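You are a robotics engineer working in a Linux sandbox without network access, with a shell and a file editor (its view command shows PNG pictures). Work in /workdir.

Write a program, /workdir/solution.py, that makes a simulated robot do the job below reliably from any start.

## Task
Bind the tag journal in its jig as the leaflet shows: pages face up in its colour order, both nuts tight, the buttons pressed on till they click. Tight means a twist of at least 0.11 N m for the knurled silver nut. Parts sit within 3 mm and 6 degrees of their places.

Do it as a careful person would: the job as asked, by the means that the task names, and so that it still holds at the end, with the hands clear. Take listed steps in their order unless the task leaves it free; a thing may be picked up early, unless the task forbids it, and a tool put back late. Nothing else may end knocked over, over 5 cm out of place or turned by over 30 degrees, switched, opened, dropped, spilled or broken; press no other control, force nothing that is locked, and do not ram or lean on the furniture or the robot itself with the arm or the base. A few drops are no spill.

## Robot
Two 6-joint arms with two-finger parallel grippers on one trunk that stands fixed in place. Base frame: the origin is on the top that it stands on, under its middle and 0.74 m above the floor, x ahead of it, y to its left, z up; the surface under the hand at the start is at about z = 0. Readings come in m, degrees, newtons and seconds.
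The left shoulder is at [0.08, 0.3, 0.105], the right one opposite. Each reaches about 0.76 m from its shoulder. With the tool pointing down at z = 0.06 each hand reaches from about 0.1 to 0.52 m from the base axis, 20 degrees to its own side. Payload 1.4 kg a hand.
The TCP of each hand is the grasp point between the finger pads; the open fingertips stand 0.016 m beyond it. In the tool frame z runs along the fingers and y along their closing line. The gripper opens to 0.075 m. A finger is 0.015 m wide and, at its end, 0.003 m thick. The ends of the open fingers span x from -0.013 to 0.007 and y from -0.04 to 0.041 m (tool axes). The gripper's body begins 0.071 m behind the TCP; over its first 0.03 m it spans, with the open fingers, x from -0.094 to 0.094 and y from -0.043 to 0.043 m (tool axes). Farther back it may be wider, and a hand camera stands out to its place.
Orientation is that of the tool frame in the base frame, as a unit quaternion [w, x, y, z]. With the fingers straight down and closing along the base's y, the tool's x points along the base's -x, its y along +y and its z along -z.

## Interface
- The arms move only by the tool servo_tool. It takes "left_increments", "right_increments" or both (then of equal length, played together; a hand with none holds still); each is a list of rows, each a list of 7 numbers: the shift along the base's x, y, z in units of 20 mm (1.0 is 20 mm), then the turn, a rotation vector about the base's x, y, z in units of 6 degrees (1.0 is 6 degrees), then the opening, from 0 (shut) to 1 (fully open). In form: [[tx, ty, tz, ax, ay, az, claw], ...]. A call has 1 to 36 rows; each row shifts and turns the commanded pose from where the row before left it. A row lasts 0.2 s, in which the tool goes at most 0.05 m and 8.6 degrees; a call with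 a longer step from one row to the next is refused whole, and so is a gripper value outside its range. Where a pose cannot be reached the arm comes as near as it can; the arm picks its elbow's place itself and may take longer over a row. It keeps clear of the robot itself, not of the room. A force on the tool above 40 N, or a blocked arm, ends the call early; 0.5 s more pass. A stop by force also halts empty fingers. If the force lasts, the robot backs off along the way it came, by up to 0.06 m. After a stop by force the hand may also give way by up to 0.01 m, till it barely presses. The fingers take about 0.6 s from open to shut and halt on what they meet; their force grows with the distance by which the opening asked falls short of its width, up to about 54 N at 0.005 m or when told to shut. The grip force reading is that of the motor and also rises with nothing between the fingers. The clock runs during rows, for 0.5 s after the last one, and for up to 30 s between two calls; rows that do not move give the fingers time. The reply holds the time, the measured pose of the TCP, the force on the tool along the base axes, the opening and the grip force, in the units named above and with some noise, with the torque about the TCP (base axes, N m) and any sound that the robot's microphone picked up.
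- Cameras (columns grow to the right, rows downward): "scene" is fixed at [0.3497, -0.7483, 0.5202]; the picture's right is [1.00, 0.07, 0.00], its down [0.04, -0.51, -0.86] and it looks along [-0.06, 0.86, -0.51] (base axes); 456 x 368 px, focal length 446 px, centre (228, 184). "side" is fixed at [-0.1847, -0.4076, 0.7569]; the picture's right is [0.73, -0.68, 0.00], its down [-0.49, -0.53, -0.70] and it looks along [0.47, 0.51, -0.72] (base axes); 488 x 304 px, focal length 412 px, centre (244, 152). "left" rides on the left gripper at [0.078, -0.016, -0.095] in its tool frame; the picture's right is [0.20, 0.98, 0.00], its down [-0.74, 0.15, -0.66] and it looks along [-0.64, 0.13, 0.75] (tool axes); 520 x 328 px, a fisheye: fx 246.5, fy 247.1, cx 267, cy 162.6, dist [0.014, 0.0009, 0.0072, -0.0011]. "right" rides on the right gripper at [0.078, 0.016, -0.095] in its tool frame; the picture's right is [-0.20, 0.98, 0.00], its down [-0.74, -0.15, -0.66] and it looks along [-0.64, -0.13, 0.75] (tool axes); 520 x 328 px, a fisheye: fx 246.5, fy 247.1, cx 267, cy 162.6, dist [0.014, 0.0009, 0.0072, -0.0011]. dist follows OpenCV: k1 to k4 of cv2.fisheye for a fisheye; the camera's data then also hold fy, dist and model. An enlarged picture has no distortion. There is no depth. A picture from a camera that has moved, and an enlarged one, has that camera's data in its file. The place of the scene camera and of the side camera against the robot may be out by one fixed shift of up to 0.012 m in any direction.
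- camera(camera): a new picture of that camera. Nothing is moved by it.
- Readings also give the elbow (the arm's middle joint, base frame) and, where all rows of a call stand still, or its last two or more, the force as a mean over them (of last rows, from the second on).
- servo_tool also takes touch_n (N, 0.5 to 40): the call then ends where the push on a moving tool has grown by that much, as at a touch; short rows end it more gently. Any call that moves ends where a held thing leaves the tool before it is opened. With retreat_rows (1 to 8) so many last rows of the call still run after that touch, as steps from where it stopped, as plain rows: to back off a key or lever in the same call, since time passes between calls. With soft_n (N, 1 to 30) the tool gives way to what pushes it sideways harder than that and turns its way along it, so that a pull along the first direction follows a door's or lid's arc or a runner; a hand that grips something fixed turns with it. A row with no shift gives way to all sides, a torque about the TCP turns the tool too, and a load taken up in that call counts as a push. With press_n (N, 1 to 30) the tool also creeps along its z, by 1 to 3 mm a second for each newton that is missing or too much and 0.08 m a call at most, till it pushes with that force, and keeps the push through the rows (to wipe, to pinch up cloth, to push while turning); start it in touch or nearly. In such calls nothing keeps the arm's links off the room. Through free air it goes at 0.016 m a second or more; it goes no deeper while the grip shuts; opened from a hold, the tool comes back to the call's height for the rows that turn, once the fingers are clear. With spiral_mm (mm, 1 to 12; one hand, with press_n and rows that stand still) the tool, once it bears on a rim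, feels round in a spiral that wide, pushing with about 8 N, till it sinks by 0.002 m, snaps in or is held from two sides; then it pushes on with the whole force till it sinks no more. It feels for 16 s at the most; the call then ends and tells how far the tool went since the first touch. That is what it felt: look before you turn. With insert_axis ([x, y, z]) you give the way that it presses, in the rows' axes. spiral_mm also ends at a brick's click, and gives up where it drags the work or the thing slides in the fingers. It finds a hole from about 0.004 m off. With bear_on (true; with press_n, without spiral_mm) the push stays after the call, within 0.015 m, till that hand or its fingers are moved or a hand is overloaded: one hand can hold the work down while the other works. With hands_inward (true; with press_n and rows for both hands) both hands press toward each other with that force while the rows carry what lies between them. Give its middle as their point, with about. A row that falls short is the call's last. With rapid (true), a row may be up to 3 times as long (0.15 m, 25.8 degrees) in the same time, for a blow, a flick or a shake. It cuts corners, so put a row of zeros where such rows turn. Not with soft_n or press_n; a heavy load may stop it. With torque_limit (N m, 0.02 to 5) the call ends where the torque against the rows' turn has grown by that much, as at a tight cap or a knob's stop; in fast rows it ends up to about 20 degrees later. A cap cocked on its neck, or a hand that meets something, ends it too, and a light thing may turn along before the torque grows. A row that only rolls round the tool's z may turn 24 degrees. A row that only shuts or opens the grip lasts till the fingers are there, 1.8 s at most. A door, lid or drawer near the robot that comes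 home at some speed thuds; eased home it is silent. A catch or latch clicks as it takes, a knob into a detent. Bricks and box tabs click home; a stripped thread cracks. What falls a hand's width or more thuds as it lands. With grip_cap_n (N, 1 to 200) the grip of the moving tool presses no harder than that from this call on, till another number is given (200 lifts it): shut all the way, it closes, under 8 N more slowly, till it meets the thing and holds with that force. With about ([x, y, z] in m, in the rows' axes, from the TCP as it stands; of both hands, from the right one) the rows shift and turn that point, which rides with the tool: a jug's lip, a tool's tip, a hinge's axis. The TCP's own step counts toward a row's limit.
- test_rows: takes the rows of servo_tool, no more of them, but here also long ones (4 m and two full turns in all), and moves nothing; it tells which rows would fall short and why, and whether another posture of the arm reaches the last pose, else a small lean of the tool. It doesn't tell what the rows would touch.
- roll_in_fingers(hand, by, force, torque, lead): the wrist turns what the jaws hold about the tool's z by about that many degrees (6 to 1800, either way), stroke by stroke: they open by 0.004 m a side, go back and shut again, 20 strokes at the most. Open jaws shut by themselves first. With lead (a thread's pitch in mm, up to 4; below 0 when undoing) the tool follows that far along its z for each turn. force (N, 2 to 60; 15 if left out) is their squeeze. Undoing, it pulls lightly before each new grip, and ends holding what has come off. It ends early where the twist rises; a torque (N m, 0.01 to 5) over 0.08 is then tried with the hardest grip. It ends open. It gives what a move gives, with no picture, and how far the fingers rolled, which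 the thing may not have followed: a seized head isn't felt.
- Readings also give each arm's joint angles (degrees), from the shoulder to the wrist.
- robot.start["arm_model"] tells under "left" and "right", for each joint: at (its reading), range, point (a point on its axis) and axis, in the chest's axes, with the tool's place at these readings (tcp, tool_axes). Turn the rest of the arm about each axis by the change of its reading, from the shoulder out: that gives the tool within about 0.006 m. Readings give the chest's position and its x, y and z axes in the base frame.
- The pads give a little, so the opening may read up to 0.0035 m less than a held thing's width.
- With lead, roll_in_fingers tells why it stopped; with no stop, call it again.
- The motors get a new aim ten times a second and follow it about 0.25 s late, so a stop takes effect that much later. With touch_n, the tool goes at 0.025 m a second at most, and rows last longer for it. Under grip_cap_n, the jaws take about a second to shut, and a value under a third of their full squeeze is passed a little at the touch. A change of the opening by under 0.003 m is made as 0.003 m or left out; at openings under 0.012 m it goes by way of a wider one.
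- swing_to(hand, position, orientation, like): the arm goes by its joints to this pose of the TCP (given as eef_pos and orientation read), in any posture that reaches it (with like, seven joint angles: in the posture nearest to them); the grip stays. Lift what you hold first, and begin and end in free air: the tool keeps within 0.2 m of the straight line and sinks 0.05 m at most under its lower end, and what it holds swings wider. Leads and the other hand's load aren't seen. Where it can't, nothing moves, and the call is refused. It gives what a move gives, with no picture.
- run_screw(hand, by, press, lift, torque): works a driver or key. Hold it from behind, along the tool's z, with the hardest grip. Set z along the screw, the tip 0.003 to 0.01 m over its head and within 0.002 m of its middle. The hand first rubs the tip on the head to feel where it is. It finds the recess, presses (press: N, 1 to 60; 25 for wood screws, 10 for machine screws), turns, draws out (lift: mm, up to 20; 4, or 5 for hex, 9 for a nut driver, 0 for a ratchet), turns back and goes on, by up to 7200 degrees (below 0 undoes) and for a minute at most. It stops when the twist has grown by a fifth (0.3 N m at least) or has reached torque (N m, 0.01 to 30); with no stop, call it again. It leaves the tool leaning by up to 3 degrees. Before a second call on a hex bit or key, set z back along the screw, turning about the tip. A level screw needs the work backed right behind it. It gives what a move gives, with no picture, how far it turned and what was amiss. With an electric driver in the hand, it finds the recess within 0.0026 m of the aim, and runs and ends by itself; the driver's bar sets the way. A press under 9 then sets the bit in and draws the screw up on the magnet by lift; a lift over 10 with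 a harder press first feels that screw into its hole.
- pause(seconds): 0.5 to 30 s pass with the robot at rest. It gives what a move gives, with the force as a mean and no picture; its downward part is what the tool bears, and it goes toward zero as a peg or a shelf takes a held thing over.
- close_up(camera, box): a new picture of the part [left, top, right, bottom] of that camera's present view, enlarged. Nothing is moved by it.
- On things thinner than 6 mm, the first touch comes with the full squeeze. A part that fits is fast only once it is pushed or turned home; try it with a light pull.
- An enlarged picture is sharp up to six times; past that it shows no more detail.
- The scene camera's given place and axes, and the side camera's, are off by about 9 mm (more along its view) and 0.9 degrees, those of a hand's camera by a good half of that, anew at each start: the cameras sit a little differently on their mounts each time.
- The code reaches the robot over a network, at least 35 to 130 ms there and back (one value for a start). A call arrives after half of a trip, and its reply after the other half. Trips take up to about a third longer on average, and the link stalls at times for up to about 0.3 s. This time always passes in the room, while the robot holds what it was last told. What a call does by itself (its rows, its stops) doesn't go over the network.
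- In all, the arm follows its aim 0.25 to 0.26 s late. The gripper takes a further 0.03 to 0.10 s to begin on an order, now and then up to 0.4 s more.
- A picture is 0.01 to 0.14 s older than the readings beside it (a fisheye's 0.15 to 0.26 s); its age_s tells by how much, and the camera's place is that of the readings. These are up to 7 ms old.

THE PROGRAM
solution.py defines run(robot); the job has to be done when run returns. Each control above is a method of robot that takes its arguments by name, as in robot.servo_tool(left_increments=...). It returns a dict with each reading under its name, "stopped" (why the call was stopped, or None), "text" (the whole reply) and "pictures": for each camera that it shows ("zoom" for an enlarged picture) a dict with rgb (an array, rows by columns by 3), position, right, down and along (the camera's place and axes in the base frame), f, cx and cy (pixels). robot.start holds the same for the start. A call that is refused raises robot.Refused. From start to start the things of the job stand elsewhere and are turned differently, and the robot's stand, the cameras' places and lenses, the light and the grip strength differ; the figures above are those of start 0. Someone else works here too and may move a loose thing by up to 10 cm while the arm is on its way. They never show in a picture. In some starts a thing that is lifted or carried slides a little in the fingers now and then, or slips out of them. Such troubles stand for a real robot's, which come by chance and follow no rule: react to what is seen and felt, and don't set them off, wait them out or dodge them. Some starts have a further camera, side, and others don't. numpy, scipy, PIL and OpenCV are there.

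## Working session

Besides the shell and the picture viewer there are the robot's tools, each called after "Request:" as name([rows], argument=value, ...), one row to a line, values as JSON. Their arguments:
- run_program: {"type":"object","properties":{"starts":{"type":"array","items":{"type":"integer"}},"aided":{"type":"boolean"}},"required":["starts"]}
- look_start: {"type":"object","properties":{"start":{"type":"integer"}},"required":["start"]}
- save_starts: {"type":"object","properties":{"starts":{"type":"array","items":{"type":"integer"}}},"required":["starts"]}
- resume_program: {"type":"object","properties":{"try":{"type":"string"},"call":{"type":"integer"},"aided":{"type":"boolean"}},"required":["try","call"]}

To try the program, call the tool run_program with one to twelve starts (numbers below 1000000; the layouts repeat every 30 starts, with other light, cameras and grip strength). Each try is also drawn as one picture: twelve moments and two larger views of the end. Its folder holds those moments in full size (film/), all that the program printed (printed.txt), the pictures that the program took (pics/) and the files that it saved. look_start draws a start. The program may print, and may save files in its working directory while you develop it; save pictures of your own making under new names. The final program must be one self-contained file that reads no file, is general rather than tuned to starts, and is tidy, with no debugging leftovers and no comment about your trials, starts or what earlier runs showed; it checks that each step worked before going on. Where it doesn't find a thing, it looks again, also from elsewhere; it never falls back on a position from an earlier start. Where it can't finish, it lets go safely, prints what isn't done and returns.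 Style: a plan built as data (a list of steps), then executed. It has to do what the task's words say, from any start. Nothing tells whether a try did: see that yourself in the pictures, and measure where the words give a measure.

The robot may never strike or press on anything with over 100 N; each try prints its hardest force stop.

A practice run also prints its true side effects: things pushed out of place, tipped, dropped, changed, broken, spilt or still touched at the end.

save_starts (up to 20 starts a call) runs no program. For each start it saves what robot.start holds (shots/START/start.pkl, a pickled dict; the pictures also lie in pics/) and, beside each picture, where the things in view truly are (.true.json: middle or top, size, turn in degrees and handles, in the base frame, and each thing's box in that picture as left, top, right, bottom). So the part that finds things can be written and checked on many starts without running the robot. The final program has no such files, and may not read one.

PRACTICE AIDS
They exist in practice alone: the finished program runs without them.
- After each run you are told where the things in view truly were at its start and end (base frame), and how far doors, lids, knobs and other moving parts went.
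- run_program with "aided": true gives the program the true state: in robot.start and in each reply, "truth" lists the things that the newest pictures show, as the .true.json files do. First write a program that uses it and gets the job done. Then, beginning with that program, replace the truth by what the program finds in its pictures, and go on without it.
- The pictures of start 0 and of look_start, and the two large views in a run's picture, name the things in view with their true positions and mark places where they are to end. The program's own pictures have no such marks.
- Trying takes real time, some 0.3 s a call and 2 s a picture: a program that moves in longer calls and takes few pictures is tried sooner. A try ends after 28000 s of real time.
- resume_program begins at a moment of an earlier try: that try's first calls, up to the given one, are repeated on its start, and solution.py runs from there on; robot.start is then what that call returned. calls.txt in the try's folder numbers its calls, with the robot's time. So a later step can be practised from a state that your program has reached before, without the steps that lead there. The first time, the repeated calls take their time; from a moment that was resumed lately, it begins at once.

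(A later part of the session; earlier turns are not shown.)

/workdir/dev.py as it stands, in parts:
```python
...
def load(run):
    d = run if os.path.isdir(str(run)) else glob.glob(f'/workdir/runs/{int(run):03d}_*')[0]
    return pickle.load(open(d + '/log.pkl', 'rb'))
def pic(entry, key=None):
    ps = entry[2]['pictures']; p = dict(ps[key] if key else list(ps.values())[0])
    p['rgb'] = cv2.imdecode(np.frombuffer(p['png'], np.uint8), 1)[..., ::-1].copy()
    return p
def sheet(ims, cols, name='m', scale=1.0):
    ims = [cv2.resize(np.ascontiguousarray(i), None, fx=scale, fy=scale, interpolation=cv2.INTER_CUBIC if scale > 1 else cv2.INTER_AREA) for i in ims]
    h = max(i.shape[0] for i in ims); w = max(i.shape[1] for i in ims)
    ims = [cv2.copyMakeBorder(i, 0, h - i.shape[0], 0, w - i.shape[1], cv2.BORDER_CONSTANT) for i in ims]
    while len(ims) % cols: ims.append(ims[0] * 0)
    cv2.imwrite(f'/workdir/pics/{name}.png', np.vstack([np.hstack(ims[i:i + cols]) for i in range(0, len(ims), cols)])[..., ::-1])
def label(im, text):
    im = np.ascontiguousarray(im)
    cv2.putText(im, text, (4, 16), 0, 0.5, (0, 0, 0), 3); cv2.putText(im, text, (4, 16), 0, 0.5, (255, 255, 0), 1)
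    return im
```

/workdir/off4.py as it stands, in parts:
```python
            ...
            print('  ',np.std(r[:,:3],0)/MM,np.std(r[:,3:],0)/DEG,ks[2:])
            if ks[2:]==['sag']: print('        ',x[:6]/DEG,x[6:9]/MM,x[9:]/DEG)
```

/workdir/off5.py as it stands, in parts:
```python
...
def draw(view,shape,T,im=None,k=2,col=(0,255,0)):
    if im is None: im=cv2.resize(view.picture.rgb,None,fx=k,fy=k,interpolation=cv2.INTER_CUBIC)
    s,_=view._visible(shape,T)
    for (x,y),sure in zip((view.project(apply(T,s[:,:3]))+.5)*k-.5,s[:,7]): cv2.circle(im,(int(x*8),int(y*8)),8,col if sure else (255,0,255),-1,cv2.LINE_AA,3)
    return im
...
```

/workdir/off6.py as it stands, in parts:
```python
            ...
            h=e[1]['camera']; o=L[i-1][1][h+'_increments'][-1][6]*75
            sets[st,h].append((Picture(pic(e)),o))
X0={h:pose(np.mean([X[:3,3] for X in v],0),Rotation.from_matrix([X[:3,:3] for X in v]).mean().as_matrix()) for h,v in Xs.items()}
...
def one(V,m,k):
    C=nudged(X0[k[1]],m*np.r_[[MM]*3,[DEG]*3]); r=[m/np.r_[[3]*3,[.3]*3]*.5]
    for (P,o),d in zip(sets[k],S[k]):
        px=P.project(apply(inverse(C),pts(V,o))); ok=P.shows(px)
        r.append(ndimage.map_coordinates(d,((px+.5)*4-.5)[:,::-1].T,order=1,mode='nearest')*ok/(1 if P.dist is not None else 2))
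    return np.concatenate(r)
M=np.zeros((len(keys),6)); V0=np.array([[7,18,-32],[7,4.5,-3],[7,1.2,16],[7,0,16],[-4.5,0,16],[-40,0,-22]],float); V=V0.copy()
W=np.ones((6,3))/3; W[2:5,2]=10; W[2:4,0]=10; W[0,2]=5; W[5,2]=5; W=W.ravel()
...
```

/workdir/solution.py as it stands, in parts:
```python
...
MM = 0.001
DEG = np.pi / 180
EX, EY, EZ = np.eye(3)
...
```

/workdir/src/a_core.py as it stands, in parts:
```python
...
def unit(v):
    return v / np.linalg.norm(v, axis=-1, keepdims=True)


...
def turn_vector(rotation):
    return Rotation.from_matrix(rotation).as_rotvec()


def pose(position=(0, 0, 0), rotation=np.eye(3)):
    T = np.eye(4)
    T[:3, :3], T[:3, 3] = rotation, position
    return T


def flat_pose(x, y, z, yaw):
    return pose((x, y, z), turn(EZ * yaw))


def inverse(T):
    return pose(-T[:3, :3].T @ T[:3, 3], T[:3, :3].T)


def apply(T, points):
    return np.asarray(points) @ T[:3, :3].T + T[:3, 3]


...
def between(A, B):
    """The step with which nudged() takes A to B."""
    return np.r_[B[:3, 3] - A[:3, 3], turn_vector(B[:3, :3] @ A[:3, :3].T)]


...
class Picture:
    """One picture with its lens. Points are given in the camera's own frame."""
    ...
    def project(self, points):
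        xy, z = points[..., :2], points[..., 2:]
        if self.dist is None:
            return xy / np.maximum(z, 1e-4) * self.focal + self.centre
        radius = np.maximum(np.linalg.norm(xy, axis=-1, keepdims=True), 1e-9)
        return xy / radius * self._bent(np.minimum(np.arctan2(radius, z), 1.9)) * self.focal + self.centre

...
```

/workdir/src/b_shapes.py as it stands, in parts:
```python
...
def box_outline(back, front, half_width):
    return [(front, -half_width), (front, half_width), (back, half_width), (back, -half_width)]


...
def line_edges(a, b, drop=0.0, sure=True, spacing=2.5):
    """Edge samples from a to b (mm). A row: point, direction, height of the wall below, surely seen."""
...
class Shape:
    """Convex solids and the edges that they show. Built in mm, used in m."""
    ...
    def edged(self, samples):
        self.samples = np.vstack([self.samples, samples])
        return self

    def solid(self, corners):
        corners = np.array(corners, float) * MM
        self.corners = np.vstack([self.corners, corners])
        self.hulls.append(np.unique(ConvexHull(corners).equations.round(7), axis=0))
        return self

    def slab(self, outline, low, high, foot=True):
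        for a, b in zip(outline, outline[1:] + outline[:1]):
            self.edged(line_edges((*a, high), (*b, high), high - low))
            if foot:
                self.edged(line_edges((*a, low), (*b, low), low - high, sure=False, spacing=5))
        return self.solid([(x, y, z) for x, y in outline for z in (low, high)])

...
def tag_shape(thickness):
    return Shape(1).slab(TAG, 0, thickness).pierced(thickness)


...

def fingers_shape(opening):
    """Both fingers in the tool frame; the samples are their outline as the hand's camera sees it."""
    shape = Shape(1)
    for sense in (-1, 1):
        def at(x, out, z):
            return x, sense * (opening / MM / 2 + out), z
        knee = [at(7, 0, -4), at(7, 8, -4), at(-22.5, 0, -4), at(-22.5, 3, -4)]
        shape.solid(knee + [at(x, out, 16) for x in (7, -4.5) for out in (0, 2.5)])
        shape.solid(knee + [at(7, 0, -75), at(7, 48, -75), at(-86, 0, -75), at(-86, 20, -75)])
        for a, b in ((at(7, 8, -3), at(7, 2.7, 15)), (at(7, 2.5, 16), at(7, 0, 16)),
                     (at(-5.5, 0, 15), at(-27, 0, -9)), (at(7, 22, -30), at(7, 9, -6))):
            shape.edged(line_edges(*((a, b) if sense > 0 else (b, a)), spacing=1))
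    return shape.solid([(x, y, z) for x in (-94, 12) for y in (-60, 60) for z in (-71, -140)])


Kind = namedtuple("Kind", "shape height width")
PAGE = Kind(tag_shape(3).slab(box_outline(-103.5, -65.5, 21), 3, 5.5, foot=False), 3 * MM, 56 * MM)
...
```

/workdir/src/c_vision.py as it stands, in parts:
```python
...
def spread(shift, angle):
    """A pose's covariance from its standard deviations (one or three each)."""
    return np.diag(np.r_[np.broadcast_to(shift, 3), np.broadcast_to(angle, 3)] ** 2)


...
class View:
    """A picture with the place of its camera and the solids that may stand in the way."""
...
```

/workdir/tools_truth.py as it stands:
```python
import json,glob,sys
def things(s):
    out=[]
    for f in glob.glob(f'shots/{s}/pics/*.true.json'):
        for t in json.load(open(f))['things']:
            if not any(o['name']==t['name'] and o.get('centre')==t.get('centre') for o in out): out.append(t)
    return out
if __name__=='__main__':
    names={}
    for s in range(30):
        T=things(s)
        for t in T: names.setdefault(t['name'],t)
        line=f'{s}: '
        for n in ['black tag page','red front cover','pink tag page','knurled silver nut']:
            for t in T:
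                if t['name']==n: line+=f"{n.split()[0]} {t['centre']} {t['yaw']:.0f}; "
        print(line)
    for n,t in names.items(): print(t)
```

View /workdir/pics/m.png

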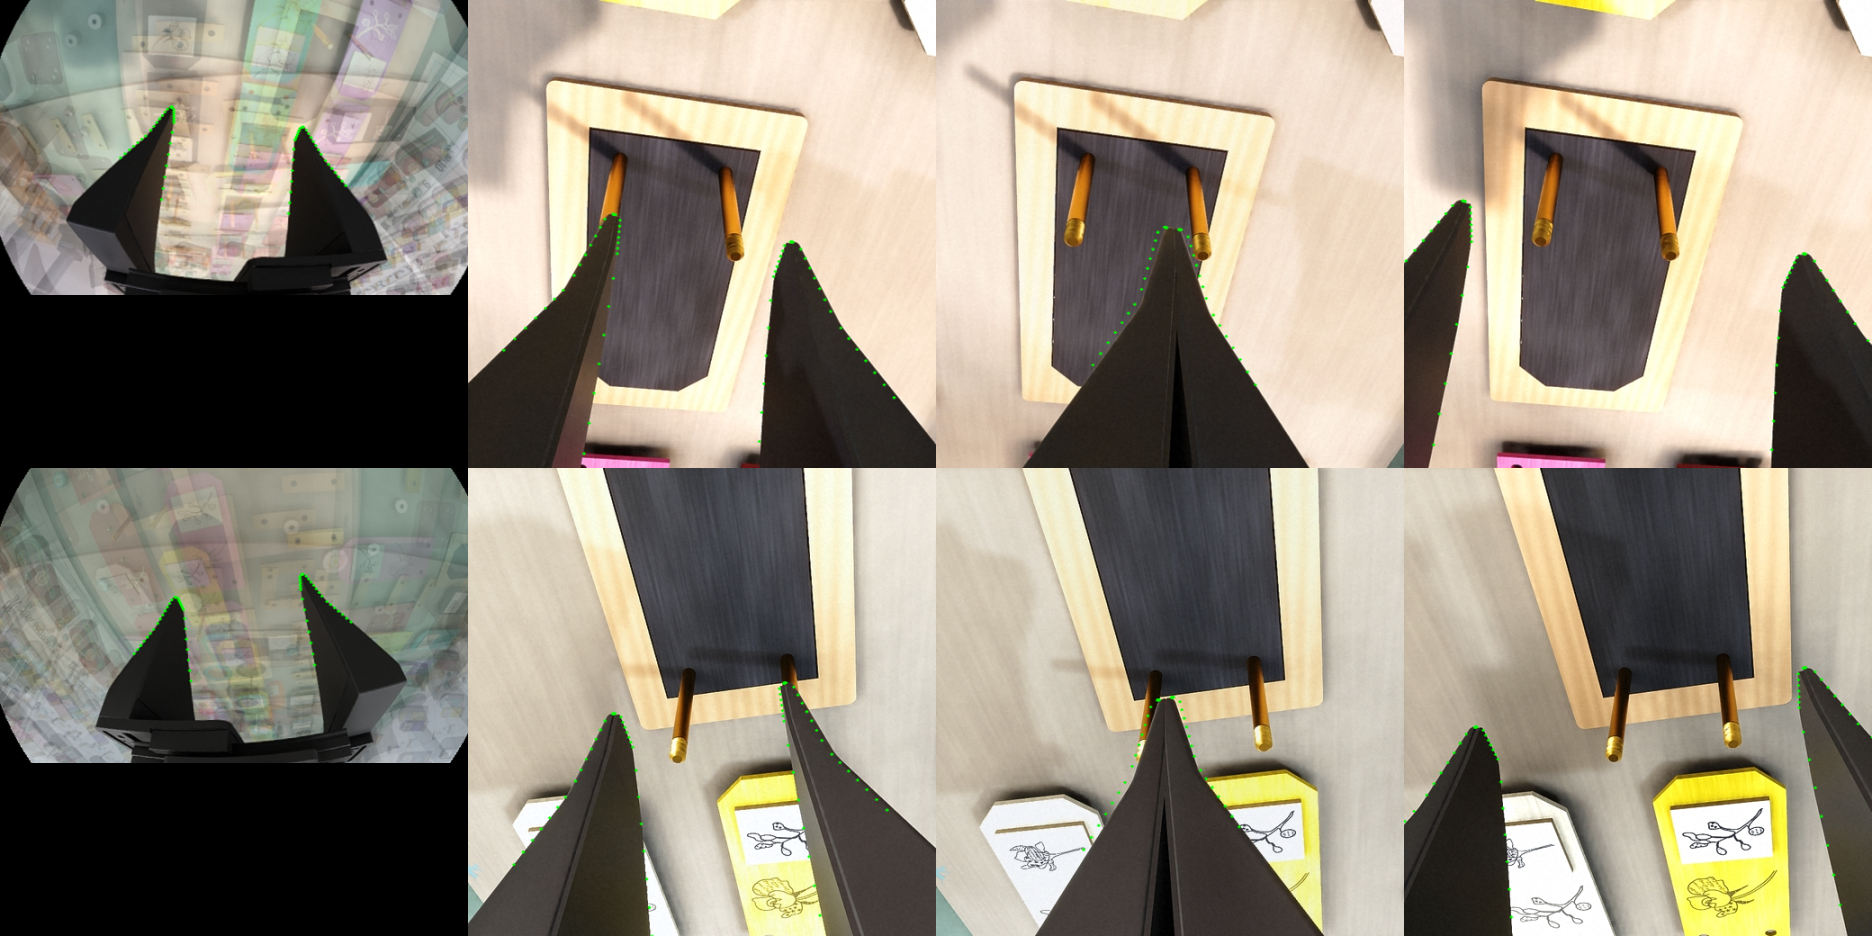

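```bash
cd /workdir && sed -i 's/            sets\[st,h\].append((Picture(pic(e)),o))/            if o>0: sets[st,h].append((Picture(pic(e)),o))/' off6.py && sed -i 's/V0=np.array(\[\[7,18,-32\],\[7,4.5,-3\],\[7,1.2,16\]/V0=np.array([[8,17,-40],[7.5,6.5,-11],[7,3,16]/; s/r=\[m\/np.r_\[\[3\]\*3,\[.3\]\*3\]\*.5\]/r=[np.r_[X0[k[1]][:3,:3].T@m[:3],m[3:]]\/np.r_[3,3,6,[.3]*3]*.5]/' off6.py && python off6.py
```

```text
left [ 77.54 -16.04 -93.7 ] [-34.34 -27.95  74.7 ]
right [ 77.96  16.27 -94.39] [-29.49 -36.24  96.82]
[[  7.22  19.83 -39.99]
 [  6.94   8.29 -11.73]
 [  7.03   3.35  16.02]
 [  6.99   0.62  16.01]
 [ -4.92   0.46  15.99]
 [-38.39   1.7  -22.01]] 0.1431354284286499
(0, 'left') [-1.6   1.21  2.71 -0.95  0.21  0.71]
(0, 'right') [ 2.45  2.49 -0.85 -0.05  0.15 -0.08]
(1, 'left') [ 9.46 -3.08 -7.57  0.15  0.3  -0.6 ]
(1, 'right') [ 2.69  2.87 -5.22  0.08  0.51 -0.32]
(2, 'left') [5.23 0.9  3.59 0.37 0.39 0.08]
(2, 'right') [-1.02 -0.02 -0.25 -0.36  0.59 -0.06]
(3, 'left') [ 5.75  5.09 -6.44  3.3  -0.63 -1.15]
(3, 'right') [ 4.22  1.75  2.42 -0.23  0.03 -0.34]
(4, 'left') [ 11.79  -1.29 -10.73   0.21  -0.18   0.08]
(4, 'right') [-4.87 -1.46  6.12 -0.44  0.18  0.22]
(5, 'left') [-1.06  0.88 -8.02  0.36  0.14 -0.08]
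(5, 'right') [-1.49 -2.99  2.99  0.16  0.2  -0.21]
(7, 'left') [ 6.17 -0.48  1.26  0.02  0.06  0.2 ]
(7, 'right') [-2.28 -4.51  6.85 -0.29  0.09  0.15]
(9, 'left') [ 2.44  2.65  2.14 -0.02  0.25 -0.18]
(9, 'right') [10.41 -2.12 -2.73  0.57  0.2  -0.07]
(16, 'left') [ 5.48  4.74 -8.76 -0.17  0.01  0.18]
(16, 'right') [ 0.75 -0.75 -1.9   0.1   0.11  0.13]
(17, 'left') [-0.92  2.57 -3.33 -0.11  0.44  0.01]
(17, 'right') [ 5.29 -2.99 -2.03  0.34 -0.23  0.07]
(21, 'left') [ 2.78  1.33  2.37 -0.06  0.41  0.37]
(21, 'right') [-0.67 -1.    1.18  0.58  0.47 -0.37]
(28, 'left') [ 6.69 -2.77 -6.27  0.35  0.19 -0.01]
(28, 'right') [ 9.84  7.19 -9.65  0.65 -0.26 -0.19]
[ 3.23  0.43 -1.75  0.19  0.15 -0.06] [4.41 2.87 5.   0.74 0.27 0.35]
```

```bash
cd /workdir && python - <<'EOF'
s=open('src/b_shapes.py').read()
a=s.index("def fingers_shape"); b=s.index("Kind = namedtuple")
s=s[:a]+'''def fingers_shape(opening):
    """Both fingers in the tool frame; the samples are their outline as the hand's camera sees it."""
    shape = Shape(1)
    for sense in (-1, 1):
        def at(x, out, z):
            return x, sense * (opening / MM / 2 + out), z
        knee = [at(7, 0.5, -11.4), at(7, 7.7, -11.4), at(-28.9, 0.9, -11.4), at(-28.9, 3, -11.4)]
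        shape.solid(knee + [at(x, out, 16) for x in (7, -4.8) for out in (0, 2.8)])
        shape.solid(knee + [at(7, 6, -75), at(7, 35, -75), at(-85, 2.9, -75), at(-85, 20, -75)])
        outline = [at(7.2, 19.1, -39.3), knee[1], at(7, 2.8, 16), at(7, 0.1, 16), at(-4.8, 0, 16), at(-37.8, 1.2, -21.5)]
        for a, b in zip(outline[::sense], outline[::sense][1:]):
            shape.edged(line_edges(a, b, spacing=2))
    return shape.solid([(x, y, z) for x in (-94, 12) for y in (-60, 60) for z in (-71, -140)])


'''+s[b:]
open('src/b_shapes.py','w').write(s)
EOF
python off5.py; cat off2.py
```

```text
0 left [ 77.29 -16.05 -93.74 -34.38 -27.91  74.73] [0.05 0.29 0.08 0.07 0.04 0.03]
     [ 2.12 -1.57 -4.39] [ 0.94 -0.2  -0.55] 1.0
0 right [ 77.99  16.42 -94.35 -29.51 -36.25  96.8 ] [0.36 0.67 0.08 0.07 0.07 0.04]
     [-1.81 -1.8  -1.13] [ 0.08 -0.16  0.04] 1.0
2 left [ 77.8  -15.43 -93.41 -34.38 -27.97  74.72] [0.49 0.41 0.27 0.02 0.05 0.03]
     [-4.4   0.48 -5.91] [-0.29 -0.35  0.06] 1.0
2 right [ 78.23  16.13 -94.27 -29.48 -36.27  96.83] [0.54 0.61 0.16 0.05 0.06 0.05]
     [ 1.64 -0.25 -2.38] [ 0.34 -0.44 -0.01] 1.0
7 left [ 77.33 -16.64 -93.43 -34.31 -27.97  74.74] [0.41 0.12 0.16 0.07 0.06 0.04]
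     [-5.55 -0.05 -2.51] [-0.   -0.1  -0.02] 1.0
7 right [ 77.85  16.54 -94.17 -29.48 -36.27  96.91] [0.64 0.46 0.2  0.06 0.07 0.12]
     [ 2.26  4.96 -8.32] [ 0.36 -0.17 -0.07] 1.0
16 left [ 77.56 -15.72 -94.01 -34.29 -27.89  74.64] [0.23 0.27 0.2  0.06 0.03 0.06]
     [-4.17 -4.31  6.76] [ 0.26  0.04 -0.15] 1.0
16 right [ 77.98  16.19 -94.54 -29.51 -36.22  96.75] [0.36 0.47 0.12 0.11 0.06 0.05]
     [-0.    1.58 -0.06] [-0.01 -0.18 -0.04] 1.0
from off1 import *
G=dict(G0); G.update(c0=74,c1=114,cw=21,jy=-257,hx=9,f0=15,f1=15,fw=42)
views=[]
for run,b in [('runs/006_start2',[.243,.245]),('runs/006_start0',[.243,.295]),('runs/006_start3',[.243,.195])]:
    L=load(run); last={}
    for i,e in enumerate(L):
        if e[0]=='servo_tool': rep=e[2]
        if e[0] in('camera','close_up'):
            side=e[1]['camera']; p=Picture(pic(e)); best=None
            M=model(G,b,p.read[:3,3])
            cands=[coarse(p,p.read@last[side],M[0],M[1],2,.25,1.2)] if side in last else []
            if e[0]=='camera': cands.append(coarse(p,p.read,M[0],M[1]))
            for C in cands:
                C,X=fit(p,C,G,b,[5,3,2.2,1.5])
                if best is None or X[3].sum()>best[1][3].sum(): best=(C,X)
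            C,X=best
            if X[3].sum()>60: last[side]=inverse(p.read)@C
            views.append(dict(run=run,i=i,b=b,p=p,C=C,side=side,kind=e[0],rep=rep))
keys=[k for k in G if k not in('ph',)]
for it,sig in enumerate([4,4,3,3,2,2,1.5,1.5]):
    H=np.eye(len(keys))*1.;g=np.zeros(len(keys))
    for v in views:
        if v['kind']=='camera' and it<7: continue
        v['C'],(M,tgt,n,w,r,J,Hc)=fit(v['p'],v['C'],G,v['b'],[sig]); v['w']=w.sum(); v['H']=Hc; v['rms']=np.sqrt((w*r*r).sum()/(w.sum()+1e-9))
        if v['kind']=='camera' or w.sum()<60: continue
        K=np.array([(resid(v['p'],v['C'],model({**G,k:G[k]+.01},v['b'],v['C'][:3,3])[0],tgt,n)-resid(v['p'],v['C'],model(G,v['b'],v['C'][:3,3])[0],tgt,n))/.01 for k in keys]).T
        K[w==0]=0
        A=np.linalg.solve(Hc,J.T*w); K-=J@(A@K); r=r-J@(A@r)
        H+=K.T@(K*w[:,None]); g+=K.T@(w*r)
    d=-np.linalg.solve(H,g)
    for k,x in zip(keys,d): G[k]+=x*1.3
print({k:round(float(x),2) for k,x in G.items()})
pickle.dump((G,[{k:x for k,x in v.items() if k!='p'}|dict(read=v['p'].read) for v in views]),open('views.pkl','wb'))
```

View /workdir/pics/m.png

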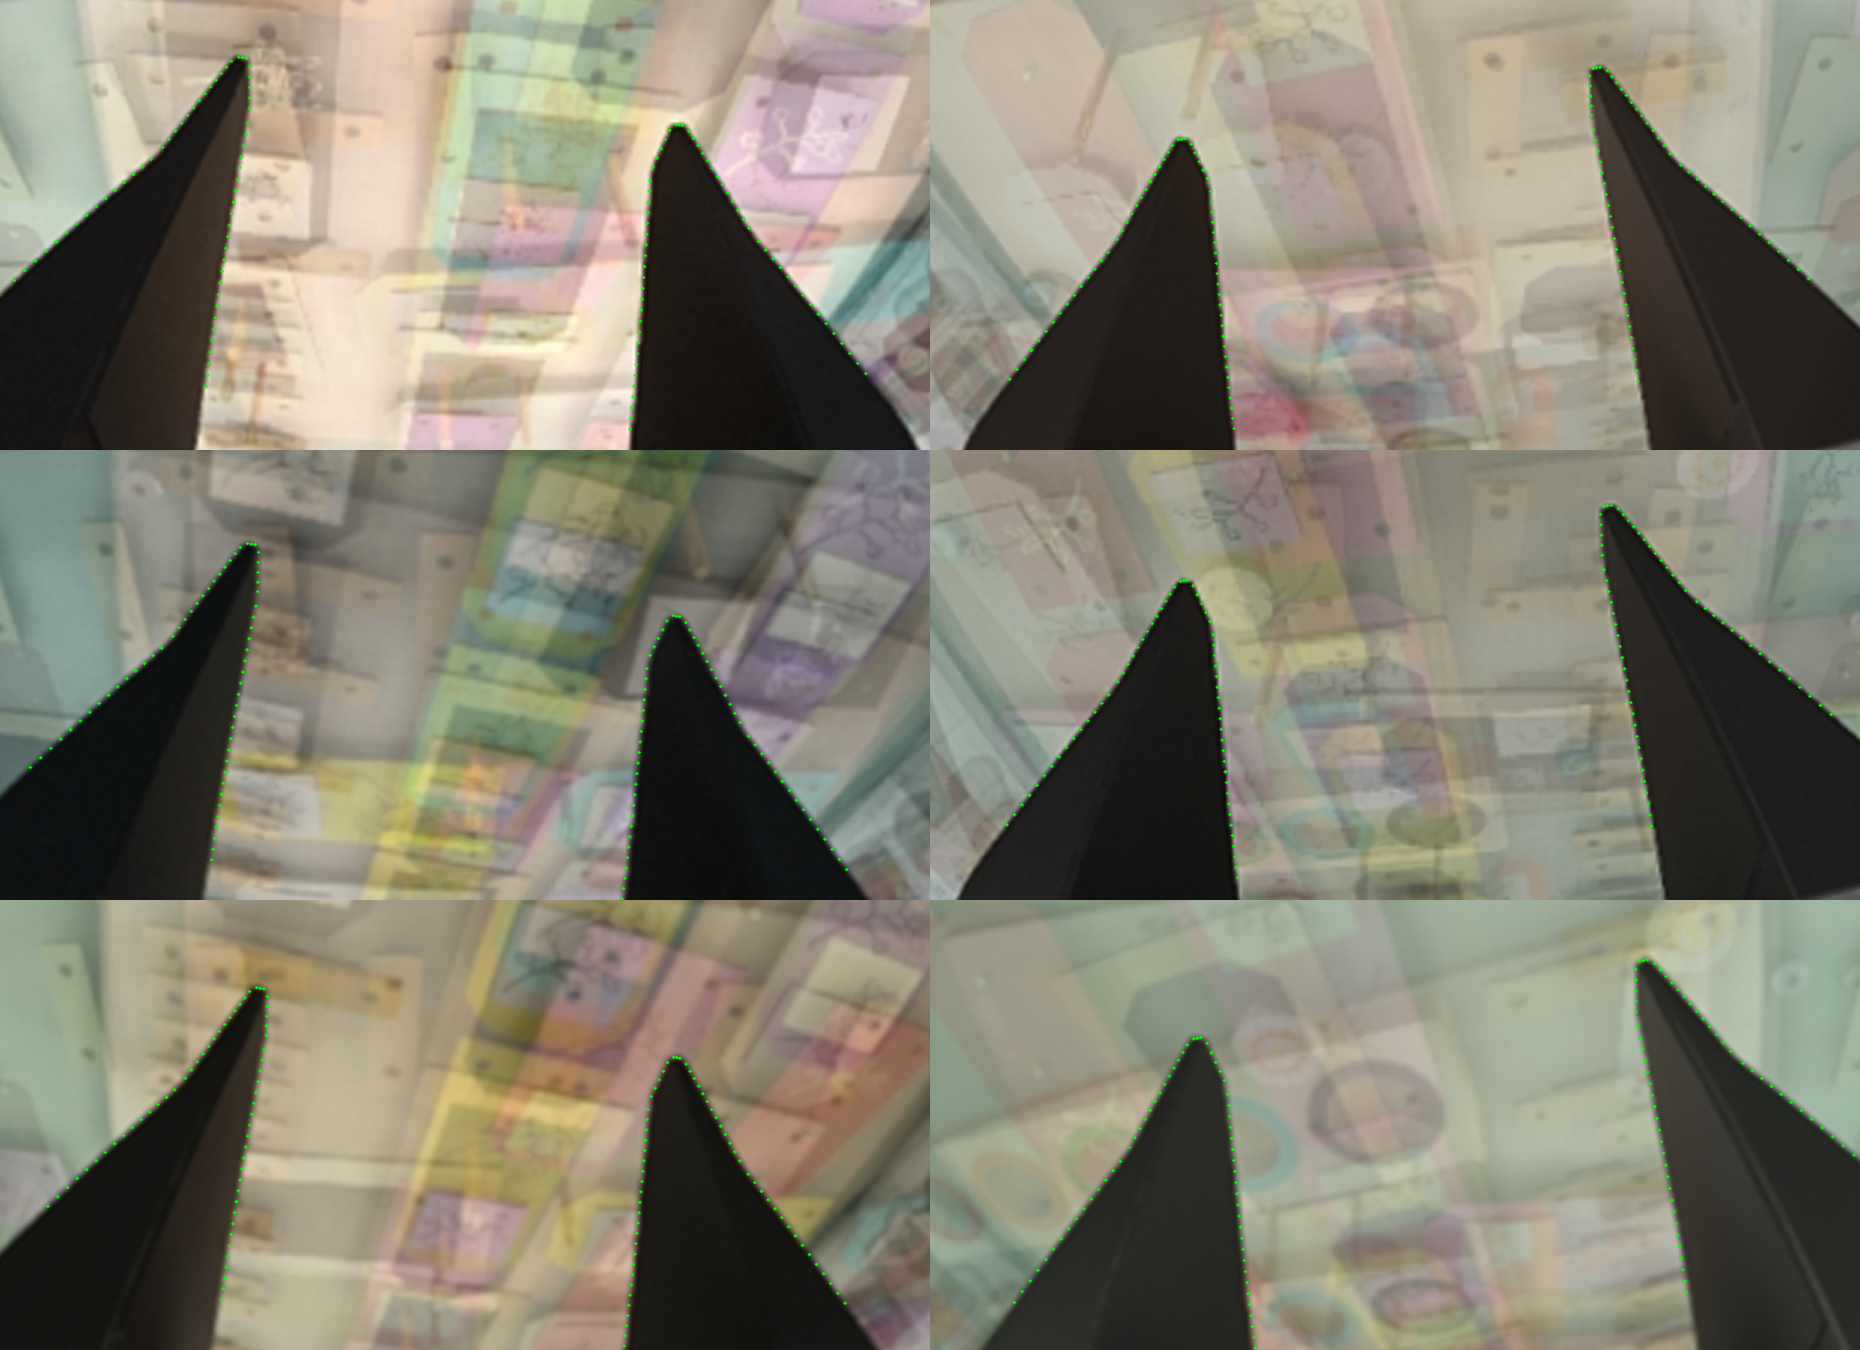

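```bash
cd /workdir && cat > off7.py <<'EOF'
from off5 import *
G,views=pickle.load(open('views.pkl','rb')); print({k:round(float(x),2) for k,x in G.items()})
ims=[]; ims2=[]; Ls={}
def elev(v,base,zs,half,k):
    side=unit(np.cross(EZ,v.eye-base)); us=np.arange(-half,half,1/k)*MM
    P=base+us[None,:,None]*side+zs[:,None,None]*EZ
    return cv2.remap(v.picture.rgb,v.project(P).astype(np.float32),None,cv2.INTER_CUBIC)
for w in views:
    if w['kind']!='close_up' or w['w']<60: continue
    L=Ls.setdefault(w['run'],load(w['run'])); v=View(Picture(pic(L[w['i']])),w['C'],[])
    b=w['b']; T=flat_pose(b[0]+.105,b[1]-.263,JIG_TOP,np.pi/2)
    s=v.fit(Shape(1).slab(box_outline(-130, 23, 42), -5, -1).slab(TAG, -1, 0, foot=False),T,spread(1*MM,.3*DEG))
    if s and s.quality>.6 and s.share>.6:
        d=v.eye-apply(T,[0,0,.05]); el=np.arctan2(d[2],np.hypot(*d[:2]))/DEG
        print(w['run'],w['i'],between(T,s.pose)/np.r_[[MM]*3,[DEG]*3],round(s.quality,2),round(el))
        if el<62:
          for y in(-.018,.018):
            im=elev(v,apply(s.pose,[0,y,0]),np.arange(62,-6,-1/10)*MM,6,10).copy()
            for z in range(0,61,5): cv2.line(im,(0,(62-z)*10),(20 if z%10 else 30,(62-z)*10),(255,0,0))
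            cv2.line(im,(60,0),(60,60),(255,0,0)); ims.append(label(im,f'{el:.0f}'))
    T=flat_pose(b[0]+.19,b[1]-.49+.0535,STAND_TOP,np.pi/2)
    s=v.fit(tag_shape(4),T,spread(1*MM,.3*DEG))
    if s and s.quality>.6 and s.share>.6: ims2.append(draw(v,COVER.shape,s.pose,k=1.5))
sheet(ims[:14],14); print(len(ims2))
if ims2: sheet(ims2[:4],2,'m2')
EOF
python off7.py
```

```text
{'tp': 2.63, 'cx': 12.07, 'cy': 12.07, 'hx': 9.03, 'hy': 18.0, 'hr': 2.88, 'c0': 74.49, 'c1': 112.46, 'cw': 21.01, 'ct': 2.85, 'ts': 3.17, 'tb': 4.06, 'tc': 4.36, 'jx': 104.91, 'jy': -253.91, 'jz': 12.76, 'f0': 14.05, 'f1': 14.82, 'fw': 41.84, 'bz': 14.09, 'ph': 66.0, 'pr': 2.4, 'shr': 2.93, 'sw': 8.05, 'sl': 28.05, 'pw': 28.11}
runs/006_start2 33 [-0.03  1.93 -0.37  0.01 -0.   -0.02] 0.97 39
runs/006_start2 35 [-0.02  0.19 -0.35  0.55 -0.06  0.05] 0.66 39
runs/006_start2 37 [-0.04  0.31 -0.19  0.55 -0.04 -0.01] 0.7 40
runs/006_start2 39 [-0.09 -0.23 -0.03  0.47 -0.05  0.02] 0.84 40
runs/006_start2 75 [-0.06  0.61  0.22  0.01  0.   -0.03] 0.7 26
runs/006_start2 84 [-0.02  0.09 -0.3   0.36  0.07  0.02] 0.87 50
runs/006_start0 33 [-0.07 -0.31 -0.34 -0.17  0.09 -0.02] 0.98 55
runs/006_start0 35 [-0.05 -0.44 -0.82 -0.27  0.08 -0.11] 0.71 55
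runs/006_start0 37 [-0.11 -0.44 -0.6  -0.11  0.03 -0.  ] 0.64 55
runs/006_start0 39 [-0.03 -0.53 -0.94 -0.26  0.06 -0.09] 0.86 55
runs/006_start0 84 [-0.16  0.29 -0.45  0.03  0.05  0.04] 0.95 39
runs/006_start0 86 [-0.05 -0.48 -0.4   0.19  0.   -0.01] 0.84 39
runs/006_start0 88 [-0.08 -0.5  -0.45  0.19  0.05  0.04] 0.78 39
runs/006_start0 90 [ 0.04  0.22 -0.46  0.38  0.05  0.02] 0.9 38
runs/006_start3 30 [ 0.15  1.39 -0.4   0.01 -0.01  0.03] 0.78 40
runs/006_start3 35 [-0.27 -0.24  0.83 -0.07  0.06 -0.11] 0.6 35
runs/006_start3 39 [-0.06  1.91 -0.48 -0.02 -0.02 -0.01] 0.9 36
runs/006_start3 64 [-0.37  0.07 -0.26 -0.07  0.07  0.06] 0.6 26
2
```

View /workdir/pics/m.png

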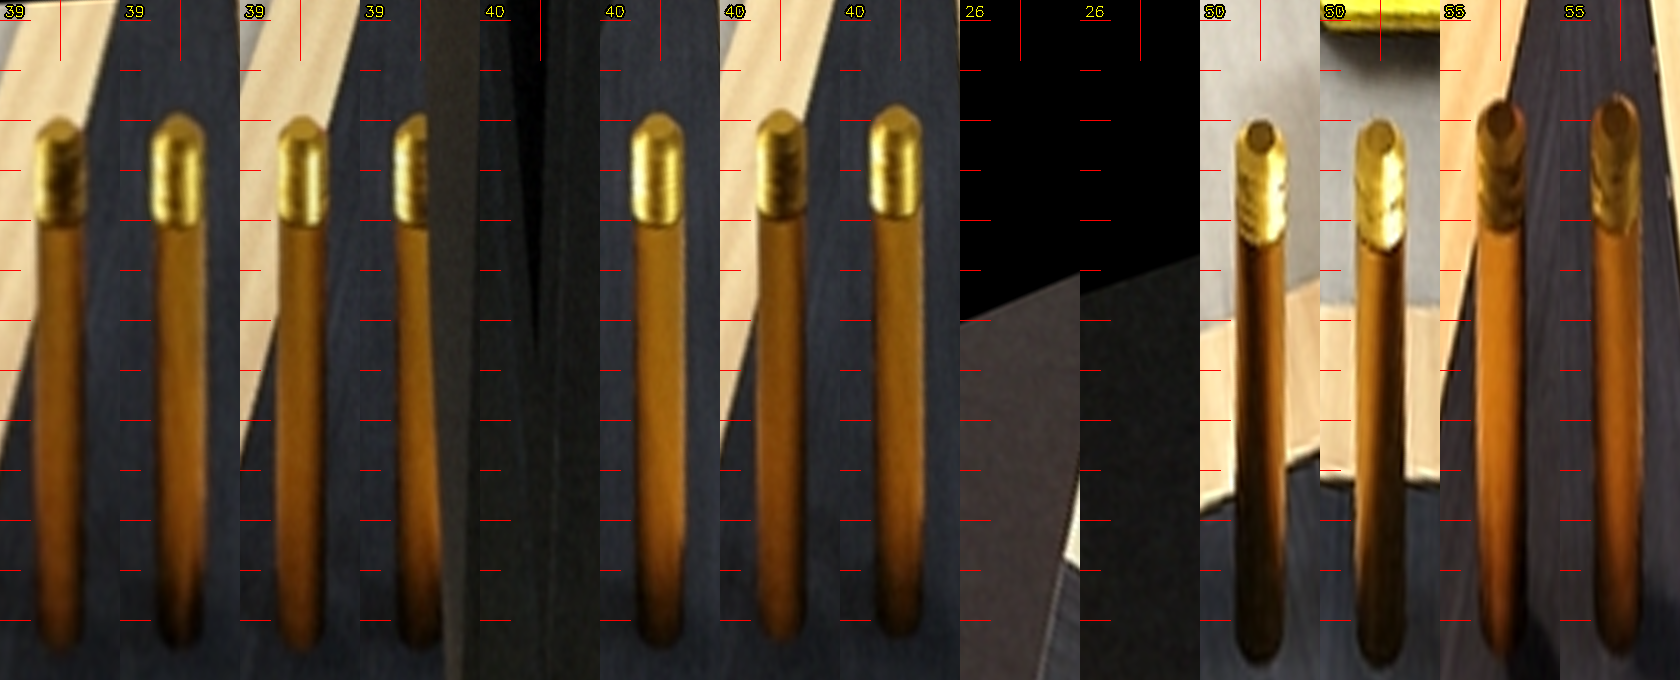

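View /workdir/pics/m2.png

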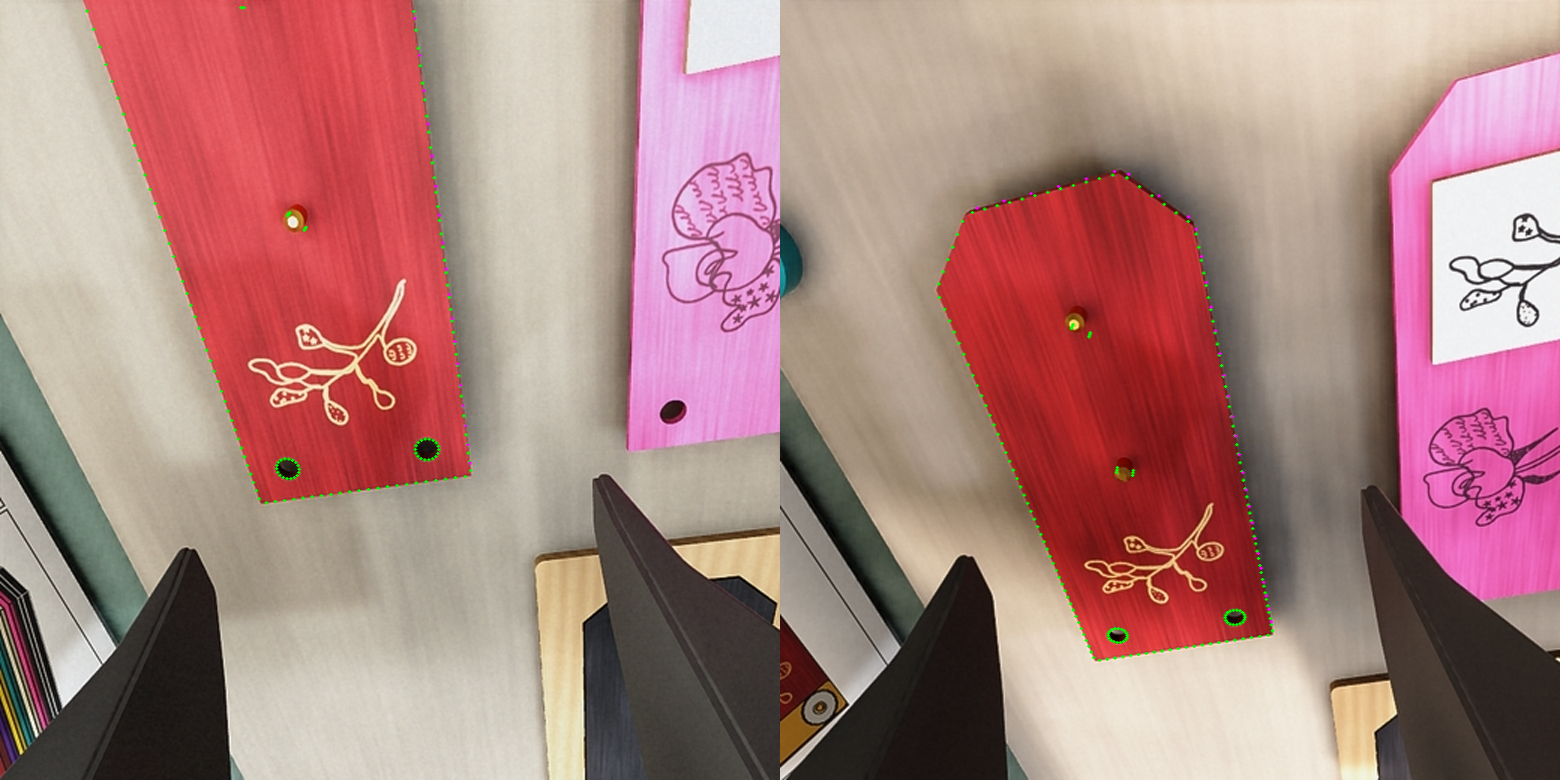

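```bash
cd /workdir && cat > off8.py <<'EOF'
from off5 import *
from tools_truth import things
def top(v,T,z,xr,yr,k):
    xs=np.arange(*xr,1/k)*MM; ys=np.arange(*yr,1/k)*MM
    P=np.dstack([np.tile(xs[:,None],(1,len(ys))),np.tile(ys,(len(xs),1)),np.full((len(xs),len(ys)),z*MM)])
    return cv2.remap(v.picture.rgb,v.project(apply(T,P)).astype(np.float32),None,cv2.INTER_CUBIC)
if __name__=='__main__':
  ims=[]
  for run in ['006_start0','006_start2','006_start3']+[f'008_start{s}' for s in[1,4,5,7,9,16,17,21,28]]:
    L=load('runs/'+run); st=int(run.split('start')[1]); b=[t for t in things(st) if t['name']=='black tag page'][0]['centre']
    best=None
    for e in L:
        if e[0] in('camera','close_up'):
            p=Picture(pic(e)); v=View(p,p.read,[]); T=flat_pose(b[0]+.19,b[1]-.49+.0535,STAND_TOP,np.pi/2)
            d=np.linalg.norm(v.eye-T[:3,3])
            if d>.33: continue
            s=v.fit(tag_shape(4),T,spread(7*MM,1.5*DEG))
            if s and s.quality>.7 and s.share>.7 and (best is None or p.focal[0]/d*s.quality>best[0]): best=(p.focal[0]/d*s.quality,v,s)
    if best:
      for z in ((4,10) if '006' in run else (6,)):
        im=top(best[1],best[2].pose,z,(-105,-45),(-8,8),10).copy()
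        for x in range(-105,-45,5): cv2.line(im,(0,(x+105)*10),(20 if x%10 else 40,(x+105)*10),(0,255,0))
        cv2.line(im,(80,0),(80,60),(0,255,0));cv2.line(im,(80,250),(80,400),(0,255,0)); ims.append(label(im,run[9:]+f' z{z}'))
  sheet(ims,len(ims),scale=.9)
EOF
python off8.py
```

```text
(no output)
```

View /workdir/pics/m.png

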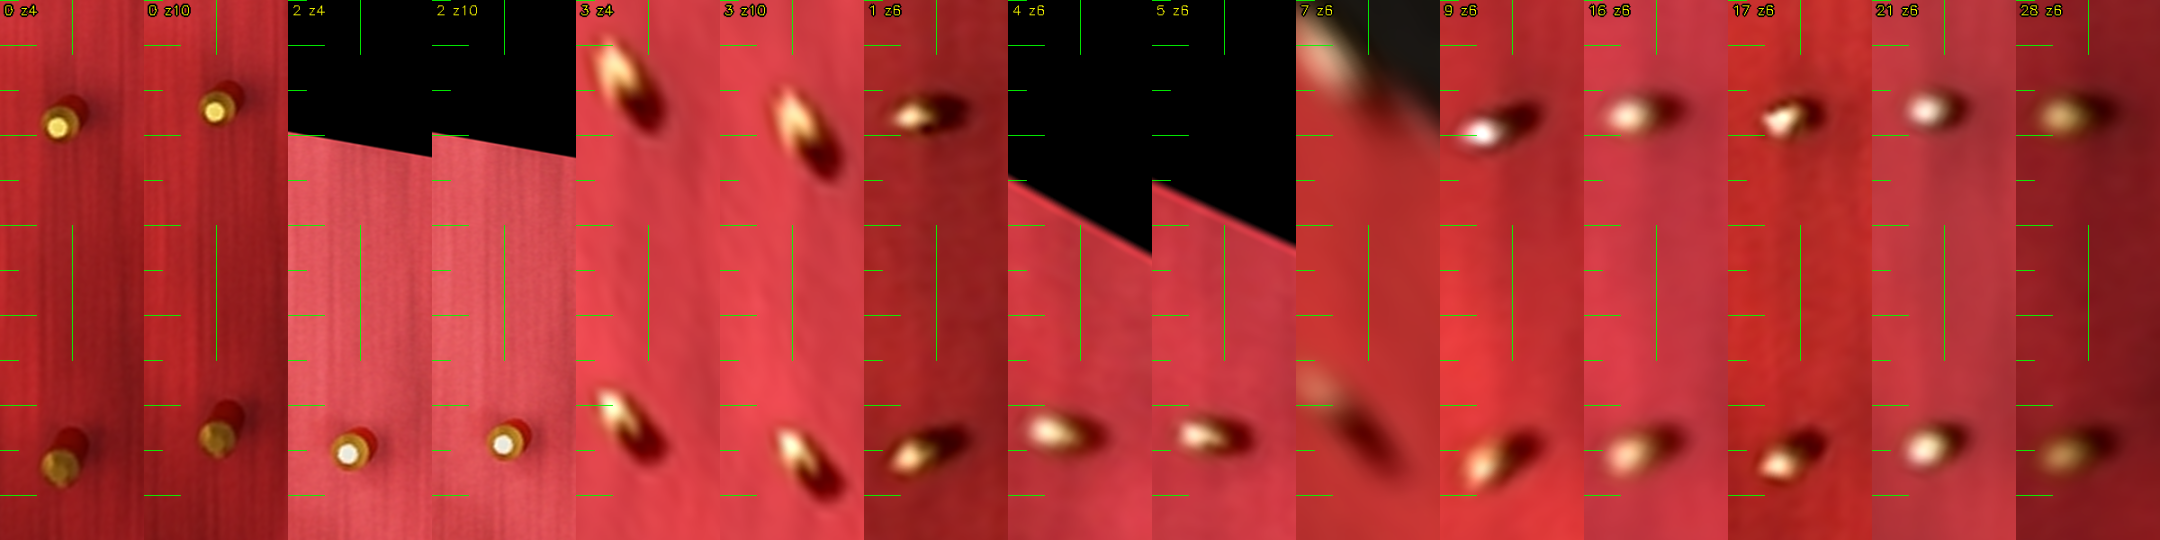

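```bash
cd /workdir
python -c "
from off5 import *
ims=[]
for st in [0,1,2,3,4,5,7,9,16,17,21,28]:
    L=load(f'runs/008_start{st}')
    z=[label(cv2.resize(pic(e)['rgb'],None,fx=.36,fy=.36,interpolation=cv2.INTER_AREA),f'{st}:{i}') for i,e in enumerate(L) if e[0]=='close_up']
    ims+=z[:5]
sheet(ims,10); print(len(ims))
for h in('left','right'):
  D=[]
  for s in range(30):
    d=pickle.load(open(f'shots/{s}/start.pkl','rb'))
    X=inverse(Picture(d['pictures'][h]).read)@pose(d[h+'_eef_pos'],Rotation.from_quat(np.roll(d[h+'_orientation'],-1)).as_matrix())
    D.append(np.r_[X[:3,3]/MM,turn_vector(X[:3,:3])/DEG])
  print(np.mean(D,0),np.std(D,0))
print({k:v for k,v in d['pictures'][h].items() if k!='rgb'}, d['right_joint angles'], d['right_orientation'])
"; sed -i "s/if ks\[2:\]==\['sag'\]: print('        ',x\[:6\]\/DEG,x\[6:9\]\/MM,x\[9:\]\/DEG)/if ks[2:]==['sag','base']: print('   X    ',x[:6]\/DEG,x[12:16]\/DEG,x[16:19]\/MM,x[19:]\/DEG)/" off4.py; python off4.py | grep X
```

```text
53
[  0.16  -1.65 122.84  34.38  27.96 -74.74] [0.45 0.45 0.39 0.08 0.07 0.07]
[ -0.02  -1.81 123.54  29.5   36.25 -96.78] [0.55 0.38 0.33 0.08 0.07 0.07]
{'position': array([ 0.32, -0.28,  0.22]), 'right': array([0.21, 0.98, 0.01]), 'down': array([ 0.73, -0.16,  0.66]), 'along': array([ 0.65, -0.13, -0.75]), 'f': 246.5, 'cx': 267.0, 'cy': 162.6, 'fy': 247.1, 'dist': array([ 0.01,  0.  ,  0.01, -0.  ]), 'model': 'fisheye', 'age_s': 0.176} [0.3, 24.9, 0.0, 72.8, 81.9, 89.7, 0.4] [0.004, 0.001, 1.0, 0.003]
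   X     [ 0.05  0.26 -0.38 -0.22  0.21 -2.02] [0.11 0.78 2.37 1.22] [ 0.61 -0.54 -0.49] [ 0.44 -0.78]
   X     [ 0.39  0.15  0.85 -0.92  1.88  2.77] [ 0.37 -0.28  2.13  2.1 ] [-0.86  2.1  -2.  ] [ 0.08 -1.13]
   X     [-0.45  0.22 -0.2   1.24 -1.53  1.27] [0.13 0.69 2.69 0.21] [5.54 3.13 0.61] [ 0.39 -0.68]
   X     [ 0.41 -0.45  1.58 -2.19  2.22  0.72] [ 0.31 -0.71  2.02  2.3 ] [-5.34  4.82  0.74] [ 0.15 -0.61]
   X     [ 0.35  0.22 -1.02  1.07  2.38 -1.13] [0.07 1.59 2.86 2.14] [ 5.07 -2.87  2.4 ] [ 0.45 -0.78]
   X     [-0.07  0.41 -0.21  0.3   0.57 -0.49] [0.19 0.9  1.94 1.68] [4.48 3.3  0.11] [-0.18 -1.19]
```

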